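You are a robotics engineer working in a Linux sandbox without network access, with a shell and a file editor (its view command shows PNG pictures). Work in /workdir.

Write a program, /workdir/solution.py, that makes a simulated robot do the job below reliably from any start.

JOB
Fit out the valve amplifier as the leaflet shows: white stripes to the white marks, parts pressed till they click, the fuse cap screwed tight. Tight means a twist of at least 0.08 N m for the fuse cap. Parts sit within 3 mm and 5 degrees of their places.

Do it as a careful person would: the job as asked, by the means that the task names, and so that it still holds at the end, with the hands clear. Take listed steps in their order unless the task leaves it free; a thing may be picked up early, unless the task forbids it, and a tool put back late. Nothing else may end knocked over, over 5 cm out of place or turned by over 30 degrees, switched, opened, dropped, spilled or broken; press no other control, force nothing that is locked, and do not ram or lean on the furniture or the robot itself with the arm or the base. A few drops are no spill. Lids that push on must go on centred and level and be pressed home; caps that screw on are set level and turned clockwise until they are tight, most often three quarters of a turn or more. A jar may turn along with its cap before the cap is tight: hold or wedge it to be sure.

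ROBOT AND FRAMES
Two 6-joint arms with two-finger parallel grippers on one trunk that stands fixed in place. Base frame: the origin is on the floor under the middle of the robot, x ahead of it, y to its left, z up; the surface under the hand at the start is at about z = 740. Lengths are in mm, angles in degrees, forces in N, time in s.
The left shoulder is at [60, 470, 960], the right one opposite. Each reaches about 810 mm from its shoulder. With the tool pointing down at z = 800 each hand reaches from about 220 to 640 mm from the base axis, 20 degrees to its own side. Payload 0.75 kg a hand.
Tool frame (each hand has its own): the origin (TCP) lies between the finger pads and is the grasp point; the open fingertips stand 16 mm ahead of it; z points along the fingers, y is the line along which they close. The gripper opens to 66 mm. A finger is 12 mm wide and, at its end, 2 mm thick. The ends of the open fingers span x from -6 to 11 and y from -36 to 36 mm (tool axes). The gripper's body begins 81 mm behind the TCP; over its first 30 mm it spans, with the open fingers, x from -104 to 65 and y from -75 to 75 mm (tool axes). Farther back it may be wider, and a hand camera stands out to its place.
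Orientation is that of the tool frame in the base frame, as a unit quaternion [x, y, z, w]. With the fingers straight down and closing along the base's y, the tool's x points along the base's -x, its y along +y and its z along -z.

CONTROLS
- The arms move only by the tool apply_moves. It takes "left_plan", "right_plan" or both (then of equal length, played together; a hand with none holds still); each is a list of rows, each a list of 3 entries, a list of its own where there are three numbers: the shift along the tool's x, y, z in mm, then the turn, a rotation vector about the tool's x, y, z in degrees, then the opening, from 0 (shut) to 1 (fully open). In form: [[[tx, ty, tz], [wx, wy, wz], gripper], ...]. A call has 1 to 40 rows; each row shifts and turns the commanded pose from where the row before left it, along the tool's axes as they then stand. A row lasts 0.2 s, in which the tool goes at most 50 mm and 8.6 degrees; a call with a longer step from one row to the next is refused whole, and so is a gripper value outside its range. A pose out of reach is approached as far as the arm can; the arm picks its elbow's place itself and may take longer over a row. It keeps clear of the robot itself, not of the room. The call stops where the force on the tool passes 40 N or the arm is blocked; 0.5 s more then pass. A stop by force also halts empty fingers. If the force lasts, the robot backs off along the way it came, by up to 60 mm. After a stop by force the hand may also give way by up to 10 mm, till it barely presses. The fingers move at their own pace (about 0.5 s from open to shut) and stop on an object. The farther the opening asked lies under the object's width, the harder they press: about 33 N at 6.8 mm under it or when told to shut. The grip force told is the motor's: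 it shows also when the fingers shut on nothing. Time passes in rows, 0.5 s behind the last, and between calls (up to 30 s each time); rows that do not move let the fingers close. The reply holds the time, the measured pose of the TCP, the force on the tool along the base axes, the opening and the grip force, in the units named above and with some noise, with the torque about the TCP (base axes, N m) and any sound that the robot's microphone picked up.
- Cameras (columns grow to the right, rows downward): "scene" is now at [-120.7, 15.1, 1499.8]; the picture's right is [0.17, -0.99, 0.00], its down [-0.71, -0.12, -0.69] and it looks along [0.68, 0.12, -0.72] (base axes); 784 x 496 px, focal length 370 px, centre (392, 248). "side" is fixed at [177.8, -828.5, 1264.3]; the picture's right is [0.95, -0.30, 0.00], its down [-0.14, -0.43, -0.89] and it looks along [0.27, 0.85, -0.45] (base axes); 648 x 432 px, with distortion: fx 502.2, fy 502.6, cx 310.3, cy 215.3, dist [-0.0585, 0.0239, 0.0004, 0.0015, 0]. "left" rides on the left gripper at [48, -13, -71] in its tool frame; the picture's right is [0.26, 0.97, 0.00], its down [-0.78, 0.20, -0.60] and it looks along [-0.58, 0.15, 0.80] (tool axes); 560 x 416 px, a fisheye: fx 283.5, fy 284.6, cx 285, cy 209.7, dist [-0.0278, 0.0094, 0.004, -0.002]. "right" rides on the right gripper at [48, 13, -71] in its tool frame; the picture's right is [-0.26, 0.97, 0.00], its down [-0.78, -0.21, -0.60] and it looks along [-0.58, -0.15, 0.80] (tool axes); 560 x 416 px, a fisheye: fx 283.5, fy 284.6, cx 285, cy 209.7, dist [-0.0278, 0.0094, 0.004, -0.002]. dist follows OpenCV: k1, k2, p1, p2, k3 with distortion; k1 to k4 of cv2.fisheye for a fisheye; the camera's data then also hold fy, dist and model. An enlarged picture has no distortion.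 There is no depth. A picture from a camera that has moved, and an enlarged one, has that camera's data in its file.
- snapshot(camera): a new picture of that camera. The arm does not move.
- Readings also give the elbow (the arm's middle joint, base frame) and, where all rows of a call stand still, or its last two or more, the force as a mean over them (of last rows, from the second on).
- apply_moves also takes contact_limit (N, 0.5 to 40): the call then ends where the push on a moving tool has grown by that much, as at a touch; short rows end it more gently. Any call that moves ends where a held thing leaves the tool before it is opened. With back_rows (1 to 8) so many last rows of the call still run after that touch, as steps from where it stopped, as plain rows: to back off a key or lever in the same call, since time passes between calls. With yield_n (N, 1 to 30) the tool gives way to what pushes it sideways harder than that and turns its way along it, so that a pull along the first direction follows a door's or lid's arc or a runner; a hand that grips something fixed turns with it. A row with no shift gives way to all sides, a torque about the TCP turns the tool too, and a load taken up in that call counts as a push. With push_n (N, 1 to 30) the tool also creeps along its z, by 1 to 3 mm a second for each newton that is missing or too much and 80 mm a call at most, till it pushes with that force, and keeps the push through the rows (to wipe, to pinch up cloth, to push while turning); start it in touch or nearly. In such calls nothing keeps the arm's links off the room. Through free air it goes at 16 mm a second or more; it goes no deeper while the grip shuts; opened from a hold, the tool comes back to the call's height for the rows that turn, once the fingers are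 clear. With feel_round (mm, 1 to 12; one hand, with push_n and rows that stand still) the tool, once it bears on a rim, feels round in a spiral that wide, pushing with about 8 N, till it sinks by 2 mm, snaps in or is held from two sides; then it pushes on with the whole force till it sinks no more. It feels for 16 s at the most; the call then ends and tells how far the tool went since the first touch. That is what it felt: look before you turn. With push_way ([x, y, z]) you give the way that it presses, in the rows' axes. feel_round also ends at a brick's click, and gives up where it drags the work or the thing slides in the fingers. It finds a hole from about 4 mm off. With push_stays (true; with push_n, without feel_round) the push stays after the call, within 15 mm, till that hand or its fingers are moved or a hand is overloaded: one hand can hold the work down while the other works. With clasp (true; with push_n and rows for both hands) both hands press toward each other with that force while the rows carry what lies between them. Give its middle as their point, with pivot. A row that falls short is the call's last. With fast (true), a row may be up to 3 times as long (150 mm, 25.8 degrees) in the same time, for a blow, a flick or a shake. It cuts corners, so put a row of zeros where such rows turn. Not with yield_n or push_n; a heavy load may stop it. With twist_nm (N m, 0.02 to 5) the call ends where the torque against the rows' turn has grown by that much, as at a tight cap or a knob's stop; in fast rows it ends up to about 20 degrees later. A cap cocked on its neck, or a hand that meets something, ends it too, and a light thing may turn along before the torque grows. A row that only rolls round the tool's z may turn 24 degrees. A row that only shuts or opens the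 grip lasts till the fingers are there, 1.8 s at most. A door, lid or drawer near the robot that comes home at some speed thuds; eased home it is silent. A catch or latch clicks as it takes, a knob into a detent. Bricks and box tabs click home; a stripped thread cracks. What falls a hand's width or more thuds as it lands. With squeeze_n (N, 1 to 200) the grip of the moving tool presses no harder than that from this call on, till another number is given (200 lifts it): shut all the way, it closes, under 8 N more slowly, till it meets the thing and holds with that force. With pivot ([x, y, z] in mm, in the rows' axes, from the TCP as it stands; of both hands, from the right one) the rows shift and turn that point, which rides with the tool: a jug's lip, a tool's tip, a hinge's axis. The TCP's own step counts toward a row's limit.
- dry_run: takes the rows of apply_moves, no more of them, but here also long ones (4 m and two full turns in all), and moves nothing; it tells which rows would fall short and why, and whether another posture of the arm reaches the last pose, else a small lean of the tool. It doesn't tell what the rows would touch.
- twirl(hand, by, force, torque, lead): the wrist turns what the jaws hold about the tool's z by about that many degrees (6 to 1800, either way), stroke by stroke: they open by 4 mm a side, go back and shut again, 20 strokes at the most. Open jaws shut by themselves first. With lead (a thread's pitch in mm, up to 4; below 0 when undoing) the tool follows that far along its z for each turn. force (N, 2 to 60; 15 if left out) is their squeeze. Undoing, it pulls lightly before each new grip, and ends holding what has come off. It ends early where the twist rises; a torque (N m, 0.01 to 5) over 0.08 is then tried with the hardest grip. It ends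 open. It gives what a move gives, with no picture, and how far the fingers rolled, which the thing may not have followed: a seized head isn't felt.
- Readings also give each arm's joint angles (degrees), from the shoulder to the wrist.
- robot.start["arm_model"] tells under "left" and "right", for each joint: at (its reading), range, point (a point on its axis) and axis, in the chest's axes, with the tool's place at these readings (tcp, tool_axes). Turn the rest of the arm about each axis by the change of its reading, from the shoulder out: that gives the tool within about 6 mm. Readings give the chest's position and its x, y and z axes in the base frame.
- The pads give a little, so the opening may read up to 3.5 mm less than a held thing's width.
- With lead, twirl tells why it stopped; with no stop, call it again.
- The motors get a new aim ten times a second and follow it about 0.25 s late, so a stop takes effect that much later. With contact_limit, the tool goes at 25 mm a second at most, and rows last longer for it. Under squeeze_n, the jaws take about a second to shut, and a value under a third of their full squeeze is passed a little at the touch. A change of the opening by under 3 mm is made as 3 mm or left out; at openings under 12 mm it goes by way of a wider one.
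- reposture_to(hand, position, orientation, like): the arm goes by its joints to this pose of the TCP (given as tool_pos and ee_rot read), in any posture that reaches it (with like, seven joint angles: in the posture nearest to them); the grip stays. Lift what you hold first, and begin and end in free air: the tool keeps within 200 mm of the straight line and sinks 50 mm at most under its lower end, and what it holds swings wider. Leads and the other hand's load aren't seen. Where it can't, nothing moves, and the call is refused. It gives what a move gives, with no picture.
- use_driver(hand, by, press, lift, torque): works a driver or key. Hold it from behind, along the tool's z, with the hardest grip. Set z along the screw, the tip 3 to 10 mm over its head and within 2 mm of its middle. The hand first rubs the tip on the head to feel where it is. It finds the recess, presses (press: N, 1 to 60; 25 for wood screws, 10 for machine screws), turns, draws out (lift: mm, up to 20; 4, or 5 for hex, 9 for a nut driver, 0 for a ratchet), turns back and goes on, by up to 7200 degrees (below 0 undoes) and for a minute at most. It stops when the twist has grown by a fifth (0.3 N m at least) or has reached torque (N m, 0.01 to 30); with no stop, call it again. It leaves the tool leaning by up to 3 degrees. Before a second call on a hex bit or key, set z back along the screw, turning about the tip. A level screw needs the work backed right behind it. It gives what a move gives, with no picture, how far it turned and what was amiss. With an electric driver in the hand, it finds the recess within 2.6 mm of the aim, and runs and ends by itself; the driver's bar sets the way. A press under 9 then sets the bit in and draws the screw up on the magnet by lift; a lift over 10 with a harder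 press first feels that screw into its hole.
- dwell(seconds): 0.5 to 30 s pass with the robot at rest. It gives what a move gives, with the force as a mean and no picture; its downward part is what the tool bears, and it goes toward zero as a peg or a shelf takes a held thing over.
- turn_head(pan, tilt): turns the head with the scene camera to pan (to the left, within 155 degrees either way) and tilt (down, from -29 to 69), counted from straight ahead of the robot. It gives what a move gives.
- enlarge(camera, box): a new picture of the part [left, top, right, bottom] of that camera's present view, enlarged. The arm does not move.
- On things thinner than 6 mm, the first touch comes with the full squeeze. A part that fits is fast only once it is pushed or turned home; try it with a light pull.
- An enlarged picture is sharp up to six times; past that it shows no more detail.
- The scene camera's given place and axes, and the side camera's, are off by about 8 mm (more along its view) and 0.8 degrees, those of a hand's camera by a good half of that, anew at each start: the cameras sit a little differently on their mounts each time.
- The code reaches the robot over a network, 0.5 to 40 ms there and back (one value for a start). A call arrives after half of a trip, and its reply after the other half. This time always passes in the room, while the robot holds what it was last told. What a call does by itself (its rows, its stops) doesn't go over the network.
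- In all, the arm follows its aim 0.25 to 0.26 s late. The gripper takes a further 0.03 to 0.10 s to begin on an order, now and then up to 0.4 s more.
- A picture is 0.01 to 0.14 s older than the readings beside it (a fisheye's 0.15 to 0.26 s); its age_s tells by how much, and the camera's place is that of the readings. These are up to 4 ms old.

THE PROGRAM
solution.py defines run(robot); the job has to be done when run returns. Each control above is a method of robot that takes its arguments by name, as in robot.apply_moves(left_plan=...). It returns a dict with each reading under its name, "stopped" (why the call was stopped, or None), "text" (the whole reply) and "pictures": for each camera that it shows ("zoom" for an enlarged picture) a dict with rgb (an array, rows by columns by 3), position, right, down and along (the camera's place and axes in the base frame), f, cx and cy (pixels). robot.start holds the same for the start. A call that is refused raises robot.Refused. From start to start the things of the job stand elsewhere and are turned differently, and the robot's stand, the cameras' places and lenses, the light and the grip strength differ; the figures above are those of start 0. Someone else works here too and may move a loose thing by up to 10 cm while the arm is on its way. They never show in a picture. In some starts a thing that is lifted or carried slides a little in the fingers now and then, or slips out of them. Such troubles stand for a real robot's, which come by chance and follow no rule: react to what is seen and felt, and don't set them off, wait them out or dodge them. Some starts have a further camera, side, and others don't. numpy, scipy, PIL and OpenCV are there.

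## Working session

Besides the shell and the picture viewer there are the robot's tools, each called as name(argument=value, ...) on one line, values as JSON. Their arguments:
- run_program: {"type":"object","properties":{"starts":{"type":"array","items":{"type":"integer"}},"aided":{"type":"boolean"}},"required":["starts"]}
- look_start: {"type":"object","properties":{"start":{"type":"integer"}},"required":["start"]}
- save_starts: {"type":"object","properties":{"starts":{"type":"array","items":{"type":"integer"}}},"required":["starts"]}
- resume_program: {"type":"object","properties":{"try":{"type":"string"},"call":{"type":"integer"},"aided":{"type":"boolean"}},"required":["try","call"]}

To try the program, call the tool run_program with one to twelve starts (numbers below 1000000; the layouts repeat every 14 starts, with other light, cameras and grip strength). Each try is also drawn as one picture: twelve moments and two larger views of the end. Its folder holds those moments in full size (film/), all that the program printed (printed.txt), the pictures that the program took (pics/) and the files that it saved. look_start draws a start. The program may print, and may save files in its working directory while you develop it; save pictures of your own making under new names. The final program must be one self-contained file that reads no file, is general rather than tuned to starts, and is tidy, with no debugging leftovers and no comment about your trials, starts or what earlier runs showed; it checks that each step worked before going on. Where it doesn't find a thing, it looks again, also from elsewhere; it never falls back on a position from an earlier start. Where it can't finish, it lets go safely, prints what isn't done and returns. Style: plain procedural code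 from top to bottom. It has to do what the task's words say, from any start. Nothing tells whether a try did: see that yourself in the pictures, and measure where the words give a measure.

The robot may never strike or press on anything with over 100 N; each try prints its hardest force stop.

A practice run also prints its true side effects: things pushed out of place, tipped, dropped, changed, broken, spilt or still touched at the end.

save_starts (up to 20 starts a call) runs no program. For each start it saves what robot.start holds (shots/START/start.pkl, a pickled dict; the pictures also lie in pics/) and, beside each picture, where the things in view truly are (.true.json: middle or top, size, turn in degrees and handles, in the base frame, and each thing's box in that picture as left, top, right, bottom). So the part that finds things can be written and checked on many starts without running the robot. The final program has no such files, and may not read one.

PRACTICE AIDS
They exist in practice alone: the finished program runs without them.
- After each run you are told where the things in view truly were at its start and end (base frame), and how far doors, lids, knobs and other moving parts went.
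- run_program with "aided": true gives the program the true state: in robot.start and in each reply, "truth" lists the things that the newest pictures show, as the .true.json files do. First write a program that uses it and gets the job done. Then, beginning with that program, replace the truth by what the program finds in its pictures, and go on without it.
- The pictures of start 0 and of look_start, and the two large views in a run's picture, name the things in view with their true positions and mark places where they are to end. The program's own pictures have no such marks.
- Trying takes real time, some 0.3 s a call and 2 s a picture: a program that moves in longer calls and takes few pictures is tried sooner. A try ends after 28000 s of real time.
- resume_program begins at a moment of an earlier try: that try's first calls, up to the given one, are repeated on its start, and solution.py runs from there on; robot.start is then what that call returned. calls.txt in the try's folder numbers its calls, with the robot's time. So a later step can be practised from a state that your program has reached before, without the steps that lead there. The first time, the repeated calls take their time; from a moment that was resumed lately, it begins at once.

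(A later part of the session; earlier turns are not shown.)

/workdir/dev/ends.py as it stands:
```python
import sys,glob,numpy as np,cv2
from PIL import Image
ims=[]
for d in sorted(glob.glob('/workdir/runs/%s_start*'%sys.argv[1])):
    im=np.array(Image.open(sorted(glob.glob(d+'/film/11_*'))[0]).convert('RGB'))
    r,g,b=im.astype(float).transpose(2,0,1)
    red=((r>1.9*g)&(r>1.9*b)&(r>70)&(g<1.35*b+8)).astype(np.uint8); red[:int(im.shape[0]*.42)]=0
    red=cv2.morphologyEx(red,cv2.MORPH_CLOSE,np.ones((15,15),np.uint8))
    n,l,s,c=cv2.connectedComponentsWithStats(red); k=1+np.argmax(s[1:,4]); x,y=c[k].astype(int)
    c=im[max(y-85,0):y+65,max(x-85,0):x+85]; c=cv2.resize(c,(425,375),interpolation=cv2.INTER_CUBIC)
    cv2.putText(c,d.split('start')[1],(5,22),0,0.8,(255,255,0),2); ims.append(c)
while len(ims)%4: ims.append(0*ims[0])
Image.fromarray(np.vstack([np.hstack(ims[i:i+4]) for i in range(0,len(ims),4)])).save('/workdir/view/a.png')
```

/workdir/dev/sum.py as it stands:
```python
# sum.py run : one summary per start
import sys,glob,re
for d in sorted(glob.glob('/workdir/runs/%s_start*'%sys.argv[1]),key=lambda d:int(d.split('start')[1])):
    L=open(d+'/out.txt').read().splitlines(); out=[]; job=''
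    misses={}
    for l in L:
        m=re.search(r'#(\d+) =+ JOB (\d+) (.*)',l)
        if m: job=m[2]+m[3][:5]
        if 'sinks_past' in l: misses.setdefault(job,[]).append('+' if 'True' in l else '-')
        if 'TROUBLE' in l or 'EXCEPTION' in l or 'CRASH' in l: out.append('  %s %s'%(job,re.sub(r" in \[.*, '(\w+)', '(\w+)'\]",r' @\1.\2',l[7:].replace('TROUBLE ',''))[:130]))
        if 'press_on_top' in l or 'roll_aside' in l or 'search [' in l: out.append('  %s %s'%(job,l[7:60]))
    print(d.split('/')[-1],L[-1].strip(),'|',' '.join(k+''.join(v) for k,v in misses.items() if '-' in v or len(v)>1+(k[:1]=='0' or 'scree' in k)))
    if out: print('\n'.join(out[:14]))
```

run_program(starts=[310,311,312,313,314,315,316,317,318,319])

```text
start 310: the program ran to its end; ended at 1348 s after 789 calls; force stops 0; side effects: none; picture: runs/046_start310/film.png
truly, at the start (base frame, mm): amplifier chassis middle [524.0, 44.0, 789.0], turned -168.0 degrees; fuse middle [555.0, -180.0, 764.0], turned -90.0 degrees; transformer cover middle [609.0, -327.0, 776.0], turned -83.0 degrees; large valve middle [568.0, 254.0, 768.0], turned -27.0 degrees; large valve middle [647.0, 421.0, 767.0], turned -114.0 degrees; brown-based valve middle [713.0, 403.0, 765.0], turned 122.0 degrees; small valve middle [685.0, 319.0, 758.0], turned 158.0 degrees; small valve middle [543.0, 397.0, 758.0], turned -172.0 degrees; valve screen middle [367.0, 306.0, 758.0], turned -165.0 degrees; valve screen middle [456.0, 365.0, 766.0], turned -80.0 degrees; capacitor middle [680.0, -209.0, 763.0], turned -175.0 degrees; capacitor middle [633.0, -242.0, 763.0], turned 124.0 degrees; grey knob middle [422.0, -145.0, 757.0], turned 15.0 degrees; black knob middle [496.0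, -254.0, 757.0], turned -153.0 degrees; grey knob middle [281.0, -265.0, 749.0], turned 11.0 degrees; fuse cap middle [520.0, -337.0, 760.0], turned 5.0 degrees
truly, at the end (base frame, mm): amplifier chassis middle [399.0, 28.0, 789.0], turned 179.0 degrees; fuse middle [279.0, -33.0, 804.0], turned 120.0 degrees; transformer cover middle [502.0, -26.0, 816.0], turned -1.0 degrees; large valve middle [439.0, 39.0, 848.0], turned 180.0 degrees; large valve middle [359.0, 40.0, 848.0], turned 180.0 degrees; brown-based valve middle [428.0, -33.0, 838.0], turned 179.0 degrees; small valve middle [294.0, 47.0, 824.0], turned 180.0 degrees; small valve middle [504.0, 44.0, 824.0], turned 178.0 degrees; valve screen middle [504.0, 44.0, 826.0], turned 44.0 degrees; valve screen middle [294.0, 47.0, 826.0], turned 2.0 degrees; capacitor middle [325.0, -33.0, 818.0], turned -55.0 degrees; capacitor middle [373.0, -34.0, 818.0], turned 133.0 degrees; grey knob middle [325.0, 99.0, 800.0], turned 179.0 degrees; black knob middle [400.0, 98.0, 800.0], turned 178.0 degrees; grey knob middle [475.0, 97.0, 800.0], turned 179.0 degrees; fuse cap middle [280.0, -33.0, 813.0], turned -170.0 degrees
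The amplifier is fitted out.

start 311: the program ran to its end; ended at 1932 s after 1027 calls; force stops 0; side effects: none; picture: runs/046_start311/film.png
truly, at the start (base frame, mm): amplifier chassis middle [557.0, 57.0, 789.0], turned -91.0 degrees; fuse middle [557.0, -194.0, 764.0], turned -88.0 degrees; transformer cover middle [562.0, -348.0, 776.0], turned -88.0 degrees; large valve middle [555.0, 368.0, 767.0], turned -55.0 degrees; large valve middle [615.0, 282.0, 768.0], turned 19.0 degrees; brown-based valve middle [645.0, 452.0, 796.0], turned 150.0 degrees; small valve middle [695.0, 221.0, 756.0], turned -133.0 degrees; small valve middle [537.0, 223.0, 750.0], turned -85.0 degrees; valve screen middle [429.0, 379.0, 765.0], turned -146.0 degrees; valve screen middle [441.0, 441.0, 766.0], turned 52.0 degrees; capacitor middle [687.0, -227.0, 763.0], turned 88.0 degrees; capacitor middle [650.0, -168.0, 763.0], turned -128.0 degrees; grey knob middle [491.0, -164.0, 757.0], turned -149.0 degrees; black knob middle [303.0, -303.0, 749.0], turned 89.0 degrees; grey knob middle [465.0, -388.0, 757.0], turned -145.0 degrees; fuse cap middle [624.0, -339.0, 760.0], turned 180.0 degrees
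truly, at the end (base frame, mm): amplifier chassis middle [342.0, 34.0, 789.0], turned -90.0 degrees; fuse middle [404.0, -84.0, 804.0], turned -179.0 degrees; transformer cover middle [395.0, 138.0, 816.0], turned 90.0 degrees; large valve middle [330.0, 74.0, 848.0], turned -90.0 degrees; large valve middle [330.0, -6.0, 848.0], turned -90.0 degrees; brown-based valve middle [402.0, 64.0, 838.0], turned -90.0 degrees; small valve middle [324.0, -71.0, 824.0], turned -90.0 degrees; small valve middle [324.0, 139.0, 824.0], turned -91.0 degrees; valve screen middle [324.0, 139.0, 826.0], turned 165.0 degrees; valve screen middle [324.0, -71.0, 826.0], turned -106.0 degrees; capacitor middle [404.0, 9.0, 818.0], turned -160.0 degrees; capacitor middle [404.0, -39.0, 818.0], turned -69.0 degrees; grey knob middle [272.0, -41.0, 800.0], turned -90.0 degrees; black knob middle [272.0, 34.0, 800.0], turned -90.0 degrees; grey knob middle [272.0, 109.0, 800.0], turned -91.0 degrees; fuse cap middle [404.0, -84.0, 813.0], turned 143.0 degrees
Trouble: the brown-based valve is not where it was.
Trouble: the brown-based valve is not where it was.
Trouble: the brown-based valve is not where it was.
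Trouble: the brown-based valve is not where it was.
Trouble: the brown-based valve is not to be seen.
Trouble: the brown-based valve is not where it was.
Trouble: the large valve is not to be seen in the hand.
Trouble: the large valve is not to be seen in the hand.
Trouble: the seat of the large valve is out of reach.
The amplifier is fitted out.

start 312: the program ran to its end; ended at 1475 s after 831 calls; force stops 0; side effects: none; picture: runs/046_start312/film.png
truly, at the start (base frame, mm): amplifier chassis middle [576.0, 23.0, 789.0], turned 175.0 degrees; fuse middle [555.0, -180.0, 764.0], turned -90.0 degrees; transformer cover middle [553.0, -358.0, 776.0], turned -111.0 degrees; large valve middle [528.0, 251.0, 768.0], turned -61.0 degrees; large valve middle [709.0, 436.0, 767.0], turned -4.0 degrees; brown-based valve middle [579.0, 148.0, 755.0], turned -113.0 degrees; small valve middle [601.0, 384.0, 758.0], turned 31.0 degrees; small valve middle [584.0, 459.0, 758.0], turned 29.0 degrees; valve screen middle [453.0, 453.0, 766.0], turned 2.0 degrees; valve screen middle [467.0, 320.0, 786.0], turned -89.0 degrees; capacitor middle [656.0, -195.0, 763.0], turned -131.0 degrees; capacitor middle [700.0, -320.0, 763.0], turned -179.0 degrees; grey knob middle [428.0, -182.0, 757.0], turned 54.0 degrees; black knob middle [469.0, -292.0, 757.0], turned 149.0 degrees; grey knob middle [314.0, -237.0, 749.0], turned 107.0 degrees; fuse cap middle [627.0, -335.0, 760.0], turned 68.0 degrees
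truly, at the end (base frame, mm): amplifier chassis middle [415.0, 24.0, 789.0], turned 177.0 degrees; fuse middle [293.0, -31.0, 804.0], turned 117.0 degrees; transformer cover middle [516.0, -34.0, 816.0], turned -4.0 degrees; large valve middle [455.0, 33.0, 848.0], turned 176.0 degrees; large valve middle [375.0, 38.0, 848.0], turned 177.0 degrees; brown-based valve middle [441.0, -38.0, 838.0], turned 177.0 degrees; small valve middle [520.0, 36.0, 824.0], turned 177.0 degrees; small valve middle [311.0, 48.0, 824.0], turned 177.0 degrees; valve screen middle [520.0, 36.0, 826.0], turned 40.0 degrees; valve screen middle [311.0, 48.0, 826.0], turned 10.0 degrees; capacitor middle [338.0, -34.0, 818.0], turned -134.0 degrees; capacitor middle [386.0, -36.0, 818.0], turned -145.0 degrees; grey knob middle [494.0, 89.0, 800.0], turned 177.0 degrees; black knob middle [419.0, 94.0, 800.0], turned 176.0 degrees; grey knob middle [344.0, 98.0, 800.0], turned 176.0 degrees; fuse cap middle [293.0, -31.0, 813.0], turned -110.0 degrees
The amplifier is fitted out.

start 313: the program ran to its end; ended at 1478 s after 854 calls; force stops 0; side effects: none; picture: runs/046_start313/film.png
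truly, at the start (base frame, mm): amplifier chassis middle [535.0, 50.0, 789.0], turned -153.0 degrees; fuse middle [555.0, -180.0, 764.0], turned -90.0 degrees; transformer cover middle [555.0, -335.0, 776.0], turned -90.0 degrees; large valve middle [589.0, 402.0, 767.0], turned 37.0 degrees; large valve middle [700.0, 305.0, 767.0], turned -163.0 degrees; brown-based valve middle [646.0, 433.0, 762.0], turned -98.0 degrees; small valve middle [543.0, 295.0, 758.0], turned -110.0 degrees; small valve middle [770.0, 436.0, 750.0], turned 142.0 degrees; valve screen middle [336.0, 280.0, 758.0], turned 42.0 degrees; valve screen middle [454.0, 387.0, 766.0], turned -65.0 degrees; capacitor middle [605.0, -231.0, 763.0], turned -144.0 degrees; capacitor middle [665.0, -381.0, 763.0], turned 155.0 degrees; grey knob middle [377.0, -173.0, 749.0], turned 120.0 degrees; black knob middle [480.0, -291.0, 757.0], turned -37.0 degrees; grey knob middle [483.0, -358.0, 757.0], turned -125.0 degrees; fuse cap middle [612.0, -166.0, 760.0], turned -44.0 degrees
truly, at the end (base frame, mm): amplifier chassis middle [415.0, 24.0, 789.0], turned -169.0 degrees; fuse middle [311.0, -61.0, 804.0], turned 101.0 degrees; transformer cover middle [527.0, -7.0, 816.0], turned 12.0 degrees; large valve middle [452.0, 43.0, 848.0], turned -169.0 degrees; large valve middle [373.0, 28.0, 848.0], turned -168.0 degrees; brown-based valve middle [456.0, -29.0, 838.0], turned -169.0 degrees; small valve middle [514.0, 62.0, 824.0], turned -169.0 degrees; small valve middle [308.0, 21.0, 824.0], turned -169.0 degrees; valve screen middle [308.0, 21.0, 826.0], turned 70.0 degrees; valve screen middle [514.0, 62.0, 826.0], turned 55.0 degrees; capacitor middle [402.0, -42.0, 818.0], turned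 177.0 degrees; capacitor middle [355.0, -51.0, 818.0], turned -128.0 degrees; grey knob middle [328.0, 78.0, 800.0], turned -169.0 degrees; black knob middle [401.0, 92.0, 800.0], turned -169.0 degrees; grey knob middle [475.0, 107.0, 800.0], turned -170.0 degrees; fuse cap middle [311.0, -60.0, 813.0], turned -165.0 degrees
The amplifier is fitted out.

start 314: the program ran to its end; ended at 1456 s after 808 calls; force stops 0; side effects: none; picture: runs/046_start314/film.png
truly, at the start (base frame, mm): amplifier chassis middle [550.0, 60.0, 789.0], turned -90.0 degrees; fuse middle [567.0, -172.0, 764.0], turned -89.0 degrees; transformer cover middle [572.0, -293.0, 776.0], turned -137.0 degrees; large valve middle [528.0, 446.0, 767.0], turned 42.0 degrees; large valve middle [685.0, 267.0, 768.0], turned -179.0 degrees; brown-based valve middle [675.0, 366.0, 762.0], turned 143.0 degrees; small valve middle [557.0, 251.0, 762.0], turned -140.0 degrees; small valve middle [624.0, 416.0, 758.0], turned 175.0 degrees; valve screen middle [453.0, 365.0, 766.0], turned 39.0 degrees; valve screen middle [353.0, 465.0, 758.0], turned 80.0 degrees; capacitor middle [691.0, -313.0, 763.0], turned 147.0 degrees; capacitor middle [677.0, -209.0, 763.0], turned 73.0 degrees; grey knob middle [334.0, -69.0, 749.0], turned 38.0 degrees; black knob middle [375.0, -346.0, 749.0], turned -81.0 degrees; grey knob middle [457.0, -346.0, 757.0], turned 164.0 degrees; fuse cap middle [616.0, -165.0, 760.0], turned 57.0 degrees
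truly, at the end (base frame, mm): amplifier chassis middle [343.0, 54.0, 789.0], turned -90.0 degrees; fuse middle [405.0, -64.0, 804.0], turned -179.0 degrees; transformer cover middle [394.0, 158.0, 816.0], turned 90.0 degrees; large valve middle [331.0, 94.0, 848.0], turned -90.0 degrees; large valve middle [331.0, 14.0, 848.0], turned -90.0 degrees; brown-based valve middle [403.0, 84.0, 838.0], turned -90.0 degrees; small valve middle [325.0, -51.0, 824.0], turned -91.0 degrees; small valve middle [324.0, 159.0, 824.0], turned -88.0 degrees; valve screen middle [325.0, -51.0, 826.0], turned -154.0 degrees; valve screen middle [324.0, 159.0, 826.0], turned 57.0 degrees; capacitor middle [405.0, -19.0, 818.0], turned -35.0 degrees; capacitor middle [405.0, 29.0, 818.0], turned 131.0 degrees; grey knob middle [273.0, -22.0, 800.0], turned -90.0 degrees; black knob middle [273.0, 53.0, 800.0], turned -90.0 degrees; grey knob middle [273.0, 128.0, 800.0], turned -90.0 degrees; fuse cap middle [406.0, -64.0, 813.0], turned -52.0 degrees
Trouble: a move was stopped (stopped in row 6 (right hand): the held thing left the tool; the commanded pose is now the measured one).
The amplifier is fitted out.

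start 315: the program ran to its end; ended at 1613 s after 919 calls; force stops 0; side effects: none; picture: runs/046_start315/film.png
truly, at the start (base frame, mm): amplifier chassis middle [547.0, 84.0, 789.0], turned 178.0 degrees; fuse middle [531.0, -199.0, 764.0], turned -81.0 degrees; transformer cover middle [641.0, -214.0, 776.0], turned -150.0 degrees; large valve middle [520.0, 263.0, 771.0], turned 140.0 degrees; large valve middle [613.0, 469.0, 767.0], turned 141.0 degrees; brown-based valve middle [713.0, 437.0, 766.0], turned -84.0 degrees; small valve middle [669.0, 331.0, 758.0], turned -144.0 degrees; small valve middle [568.0, 340.0, 758.0], turned 83.0 degrees; valve screen middle [485.0, 374.0, 766.0], turned -17.0 degrees; valve screen middle [319.0, 233.0, 758.0], turned -95.0 degrees; capacitor middle [687.0, -307.0, 763.0], turned 123.0 degrees; capacitor middle [642.0, -367.0, 763.0], turned 98.0 degrees; grey knob middle [392.0, -83.0, 749.0], turned 66.0 degrees; black knob middle [469.0, -307.0, 757.0], turned 124.0 degrees; grey knob middle [462.0, -411.0, 757.0], turned -35.0 degrees; fuse cap middle [549.0, -356.0, 760.0], turned -154.0 degrees
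truly, at the end (base frame, mm): amplifier chassis middle [402.0, 29.0, 789.0], turned 180.0 degrees; fuse middle [284.0, -33.0, 804.0], turned 96.0 degrees; transformer cover middle [506.0, -25.0, 816.0], turned 0.0 degrees; large valve middle [442.0, 41.0, 848.0], turned 179.0 degrees; large valve middle [362.0, 41.0, 848.0], turned 180.0 degrees; brown-based valve middle [431.0, -31.0, 838.0], turned 179.0 degrees; small valve middle [297.0, 47.0, 824.0], turned -179.0 degrees; small valve middle [507.0, 46.0, 824.0], turned 180.0 degrees; valve screen middle [297.0, 47.0, 826.0], turned 165.0 degrees; valve screen middle [507.0, 46.0, 826.0], turned 109.0 degrees; capacitor middle [329.0, -34.0, 818.0], turned -36.0 degrees; capacitor middle [376.0, -33.0, 818.0], turned -162.0 degrees; grey knob middle [477.0, 99.0, 800.0], turned 179.0 degrees; black knob middle [402.0, 99.0, 800.0], turned 180.0 degrees; grey knob middle [327.0, 99.0, 800.0], turned 179.0 degrees; fuse cap middle [283.0, -33.0, 813.0], turned 32.0 degrees
Trouble: the large valve is not to be seen in the hand.
Trouble: the large valve is not to be seen in the hand.
Trouble: the large valve is not to be seen in the hand.
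The amplifier is fitted out.

start 316: the program ran to its end; ended at 1619 s after 893 calls; force stops 0; side effects: none; picture: runs/046_start316/film.png
truly, at the start (base frame, mm): amplifier chassis middle [554.0, 2.0, 789.0], turned -92.0 degrees; fuse middle [571.0, -241.0, 764.0], turned -93.0 degrees; transformer cover middle [635.0, -258.0, 776.0], turned 0.0 degrees; large valve middle [685.0, 419.0, 767.0], turned -173.0 degrees; large valve middle [704.0, 244.0, 768.0], turned 89.0 degrees; brown-based valve middle [583.0, 318.0, 763.0], turned -138.0 degrees; small valve middle [523.0, 264.0, 758.0], turned 150.0 degrees; small valve middle [532.0, 308.0, 758.0], turned 120.0 degrees; valve screen middle [354.0, 454.0, 758.0], turned 78.0 degrees; valve screen middle [327.0, 277.0, 758.0], turned -107.0 degrees; capacitor middle [699.0, -253.0, 763.0], turned -65.0 degrees; capacitor middle [530.0, -413.0, 763.0], turned -141.0 degrees; grey knob middle [338.0, -143.0, 749.0], turned 88.0 degrees; black knob middle [463.0, -303.0, 757.0], turned -67.0 degrees; grey knob middle [356.0, -362.0, 749.0], turned 101.0 degrees; fuse cap middle [538.0, -308.0, 760.0], turned -87.0 degrees
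truly, at the end (base frame, mm): amplifier chassis middle [346.0, 23.0, 789.0], turned -90.0 degrees; fuse middle [409.0, -95.0, 804.0], turned 177.0 degrees; transformer cover middle [397.0, 128.0, 816.0], turned 91.0 degrees; large valve middle [335.0, -17.0, 848.0], turned -89.0 degrees; large valve middle [334.0, 63.0, 848.0], turned -90.0 degrees; brown-based valve middle [406.0, 53.0, 838.0], turned -89.0 degrees; small valve middle [327.0, 127.0, 824.0], turned -89.0 degrees; small valve middle [329.0, -82.0, 824.0], turned -89.0 degrees; valve screen middle [329.0, -82.0, 826.0], turned -93.0 degrees; valve screen middle [327.0, 127.0, 826.0], turned 151.0 degrees; capacitor middle [409.0, -50.0, 818.0], turned 180.0 degrees; capacitor middle [408.0, -1.0, 818.0], turned 60.0 degrees; grey knob middle [276.0, 97.0, 800.0], turned -91.0 degrees; black knob middle [276.0, 22.0, 800.0], turned -90.0 degrees; grey knob middle [277.0, -53.0, 800.0], turned -89.0 degrees; fuse cap middle [409.0, -95.0, 813.0], turned -175.0 degrees
Trouble: a move was stopped (stopped in row 6 (right hand): the held thing left the tool; the commanded pose is now the measured one).
Trouble: the small valve is not to be seen in the hand.
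Trouble: the small valve is not to be seen in the hand.
Trouble: the small valve is not to be seen in the hand.
The amplifier is fitted out.

start 317: the program ran to its end; ended at 1386 s after 830 calls; force stops 0; side effects: none; picture: runs/046_start317/film.png
truly, at the start (base frame, mm): amplifier chassis middle [549.0, 44.0, 789.0], turned 170.0 degrees; fuse middle [556.0, -175.0, 764.0], turned -87.0 degrees; transformer cover middle [531.0, -337.0, 776.0], turned -34.0 degrees; large valve middle [707.0, 431.0, 773.0], turned 63.0 degrees; large valve middle [574.0, 292.0, 767.0], turned 95.0 degrees; brown-based valve middle [556.0, 358.0, 763.0], turned 76.0 degrees; small valve middle [529.0, 437.0, 758.0], turned -121.0 degrees; small valve middle [599.0, 392.0, 758.0], turned -173.0 degrees; valve screen middle [290.0, 249.0, 758.0], turned 94.0 degrees; valve screen middle [296.0, 429.0, 758.0], turned 105.0 degrees; capacitor middle [660.0, -163.0, 763.0], turned -96.0 degrees; capacitor middle [708.0, -350.0, 763.0], turned -173.0 degrees; grey knob middle [463.0, -144.0, 757.0], turned 161.0 degrees; black knob middle [470.0, -248.0, 757.0], turned 76.0 degrees; grey knob middle [357.0, -284.0, 749.0], turned 59.0 degrees; fuse cap middle [576.0, -215.0, 760.0], turned -150.0 degrees
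truly, at the end (base frame, mm): amplifier chassis middle [392.0, 22.0, 789.0], turned 178.0 degrees; fuse middle [271.0, -35.0, 804.0], turned 90.0 degrees; transformer cover middle [494.0, -34.0, 816.0], turned -3.0 degrees; large valve middle [353.0, 36.0, 848.0], turned 178.0 degrees; large valve middle [433.0, 33.0, 848.0], turned 178.0 degrees; brown-based valve middle [420.0, -39.0, 838.0], turned 178.0 degrees; small valve middle [288.0, 45.0, 824.0], turned 178.0 degrees; small valve middle [498.0, 36.0, 824.0], turned 176.0 degrees; valve screen middle [498.0, 36.0, 826.0], turned 116.0 degrees; valve screen middle [288.0, 45.0, 826.0], turned 174.0 degrees; capacitor middle [364.0, -38.0, 818.0], turned -73.0 degrees; capacitor middle [316.0, -36.0, 818.0], turned -105.0 degrees; grey knob middle [470.0, 89.0, 800.0], turned 177.0 degrees; black knob middle [395.0, 92.0, 800.0], turned 177.0 degrees; grey knob middle [320.0, 96.0, 800.0], turned 177.0 degrees; fuse cap middle [272.0, -35.0, 813.0], turned 17.0 degrees
The amplifier is fitted out.

start 318: the program ran to its end; ended at 1356 s after 762 calls; force stops 0; side effects: none; picture: runs/046_start318/film.png
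truly, at the start (base frame, mm): amplifier chassis middle [528.0, 93.0, 789.0], turned -2.0 degrees; fuse middle [560.0, -168.0, 764.0], turned -89.0 degrees; transformer cover middle [599.0, -306.0, 776.0], turned 87.0 degrees; large valve middle [549.0, 415.0, 767.0], turned -104.0 degrees; large valve middle [745.0, 379.0, 764.0], turned -67.0 degrees; brown-based valve middle [585.0, 255.0, 766.0], turned -129.0 degrees; small valve middle [545.0, 369.0, 758.0], turned -54.0 degrees; small valve middle [719.0, 322.0, 762.0], turned -82.0 degrees; valve screen middle [339.0, 278.0, 758.0], turned -63.0 degrees; valve screen middle [354.0, 383.0, 758.0], turned 114.0 degrees; capacitor middle [614.0, -179.0, 763.0], turned -91.0 degrees; capacitor middle [672.0, -343.0, 763.0], turned -168.0 degrees; grey knob middle [507.0, -192.0, 757.0], turned 41.0 degrees; black knob middle [450.0, -304.0, 757.0], turned 36.0 degrees; grey knob middle [345.0, -365.0, 749.0], turned -108.0 degrees; fuse cap middle [641.0, -240.0, 760.0], turned 169.0 degrees
truly, at the end (base frame, mm): amplifier chassis middle [400.0, 38.0, 789.0], turned -1.0 degrees; fuse middle [520.0, 98.0, 804.0], turned -122.0 degrees; transformer cover middle [297.0, 92.0, 816.0], turned 179.0 degrees; large valve middle [360.0, 27.0, 848.0], turned -1.0 degrees; large valve middle [440.0, 26.0, 848.0], turned 0.0 degrees; brown-based valve middle [371.0, 99.0, 838.0], turned -1.0 degrees; small valve middle [295.0, 22.0, 824.0], turned -1.0 degrees; small valve middle [505.0, 18.0, 824.0], turned 0.0 degrees; valve screen middle [295.0, 22.0, 826.0], turned 120.0 degrees; valve screen middle [505.0, 18.0, 826.0], turned 121.0 degrees; capacitor middle [474.0, 99.0, 818.0], turned -7.0 degrees;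 capacitor middle [426.0, 100.0, 818.0], turned 33.0 degrees; grey knob middle [324.0, -30.0, 800.0], turned -1.0 degrees; black knob middle [399.0, -32.0, 800.0], turned -1.0 degrees; grey knob middle [474.0, -33.0, 800.0], turned 0.0 degrees; fuse cap middle [519.0, 98.0, 813.0], turned -2.0 degrees
The amplifier is fitted out.

start 319: the program ran to its end; ended at 1512 s after 924 calls; force stops 0; side effects: none; picture: runs/046_start319/film.png
truly, at the start (base frame, mm): amplifier chassis middle [553.0, 47.0, 789.0], turned -88.0 degrees; fuse middle [570.0, -187.0, 764.0], turned -93.0 degrees; transformer cover middle [542.0, -354.0, 776.0], turned -151.0 degrees; large valve middle [585.0, 456.0, 767.0], turned 121.0 degrees; large valve middle [702.0, 277.0, 768.0], turned 33.0 degrees; brown-based valve middle [599.0, 328.0, 763.0], turned 152.0 degrees; small valve middle [553.0, 341.0, 758.0], turned 94.0 degrees; small valve middle [751.0, 375.0, 750.0], turned 47.0 degrees; valve screen middle [366.0, 334.0, 758.0], turned 93.0 degrees; valve screen middle [308.0, 222.0, 758.0], turned 162.0 degrees; capacitor middle [659.0, -264.0, 763.0], turned 122.0 degrees; capacitor middle [674.0, -356.0, 763.0], turned -174.0 degrees; grey knob middle [363.0, -106.0, 749.0], turned -82.0 degrees; black knob middle [465.0, -261.0, 757.0], turned -113.0 degrees; grey knob middle [327.0, -264.0, 749.0], turned 101.0 degrees; fuse cap middle [583.0, -153.0, 760.0], turned -83.0 degrees
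truly, at the end (base frame, mm): amplifier chassis middle [342.0, 45.0, 789.0], turned -90.0 degrees; fuse middle [404.0, -73.0, 804.0], turned 175.0 degrees; transformer cover middle [395.0, 149.0, 816.0], turned 89.0 degrees; large valve middle [330.0, 85.0, 848.0], turned -89.0 degrees; large valve middle [330.0, 5.0, 848.0], turned -90.0 degrees; brown-based valve middle [402.0, 75.0, 838.0], turned -90.0 degrees; small valve middle [324.0, 150.0, 824.0], turned -89.0 degrees; small valve middle [324.0, -60.0, 824.0], turned -90.0 degrees; valve screen middle [324.0, 150.0, 826.0], turned 59.0 degrees; valve screen middle [324.0, -60.0, 826.0], turned -105.0 degrees; capacitor middle [404.0, -28.0, 818.0], turned -44.0 degrees; capacitor middle [404.0, 20.0, 818.0], turned -162.0 degrees; grey knob middle [272.0, 120.0, 800.0], turned -91.0 degrees; black knob middle [272.0, 45.0, 800.0], turned -90.0 degrees; grey knob middle [272.0, -30.0, 800.0], turned -90.0 degrees; fuse cap middle [404.0, -73.0, 813.0], turned -170.0 degrees
Trouble: the small valve does not go into its seat.
The amplifier is fitted out.
```

```bash
cd /workdir; ls; wc -l src/*.py; python dev/ends.py 046; python dev/sum.py 046
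```

```text
__pycache__
dev
pics
runs
shots
solution.py
src
start0
view
   187 src/10_geo.py
    79 src/15_arm.py
   228 src/20_fit.py
    61 src/30_models.py
   139 src/32_parts.py
    33 src/35_hand.py
   149 src/40_move.py
    97 src/45_look.py
   308 src/50_find.py
   126 src/55_room.py
   275 src/60_plan.py
   157 src/65_start.py
   100 src/70_slide.py
   418 src/75_pick.py
   245 src/80_fit.py
   103 src/90_run.py
  2705 total
046_start310 1348.0 #789 END cpu 180.24 | 
046_start311 1932.5 #1027 END cpu 464.75 | 11large-+
  7brown #414 the brown-based valve is not where it was @look_closely.look_closely
  7brown #429 the brown-based valve is not where it was @look_closely.look_closely
  7brown #444 the brown-based valve is not where it was @look_closely.look_closely
  7brown #477 search []  cpu 27.1
  7brown #482 the brown-based valve is not where it was @look_closely.look_closely
  7brown #515 the brown-based valve is not to be seen @loose.search
  7brown #535 the brown-based valve is not where it was @look_closely.look_closely
  10large #770 the large valve is not to be seen in the hand @seat_part.pass_rim
  10large #793 the large valve is not to be seen in the hand @seat_part.pass_rim
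  10large #819 the seat of the large valve is out of reach @seat_part.line_up
046_start312 1474.5 #831 END cpu 207.84 | 
   #95 a move was stopped (stopped in row 2 (left hand): the arm was blocked; the commanded pose is now the measured one) @play.play
046_start313 1477.7 #854 END cpu 194.94 | 0trans+-+ 13grey -+
  6small #388 roll_aside [] [-18.9  14.8  -0. ] cpu 15.7
  9scree #627 press_on_top []  cpu 0.5
046_start314 1455.5 #808 END cpu 219.85 | 13grey -+
  0trans #103 a move was stopped (stopped in row 6 (right hand): the held thing left the tool; the commanded pose is now the measured one) 
046_start315 1613.5 #919 END cpu 247.08 | 
  10large #636 the large valve is not to be seen in the hand @seat_part.pass_rim
  10large #653 the large valve is not to be seen in the hand @seat_part.pass_rim
  10large #670 the large valve is not to be seen in the hand @seat_part.pass_rim
046_start316 1618.8 #893 END cpu 310.35 | 5small--+
  3capac #231 a move was stopped (stopped in row 6 (right hand): the held thing left the tool; the commanded pose is now the measured one) 
  5small #374 the small valve is not to be seen in the hand @seat_part.pass_rim
  5small #404 the small valve is not to be seen in the hand @seat_part.pass_rim
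  5small #421 the small valve is not to be seen in the hand @seat_part.pass_rim
046_start317 1386.4 #830 END cpu 173.56 | 0trans+--+
046_start318 1356.2 #762 END cpu 237.68 | 12black-+
046_start319 1511.9 #924 END cpu 231.72 | 6small------------+
  6small #536 the small valve does not go into its seat @seat_part.pass_rim
```

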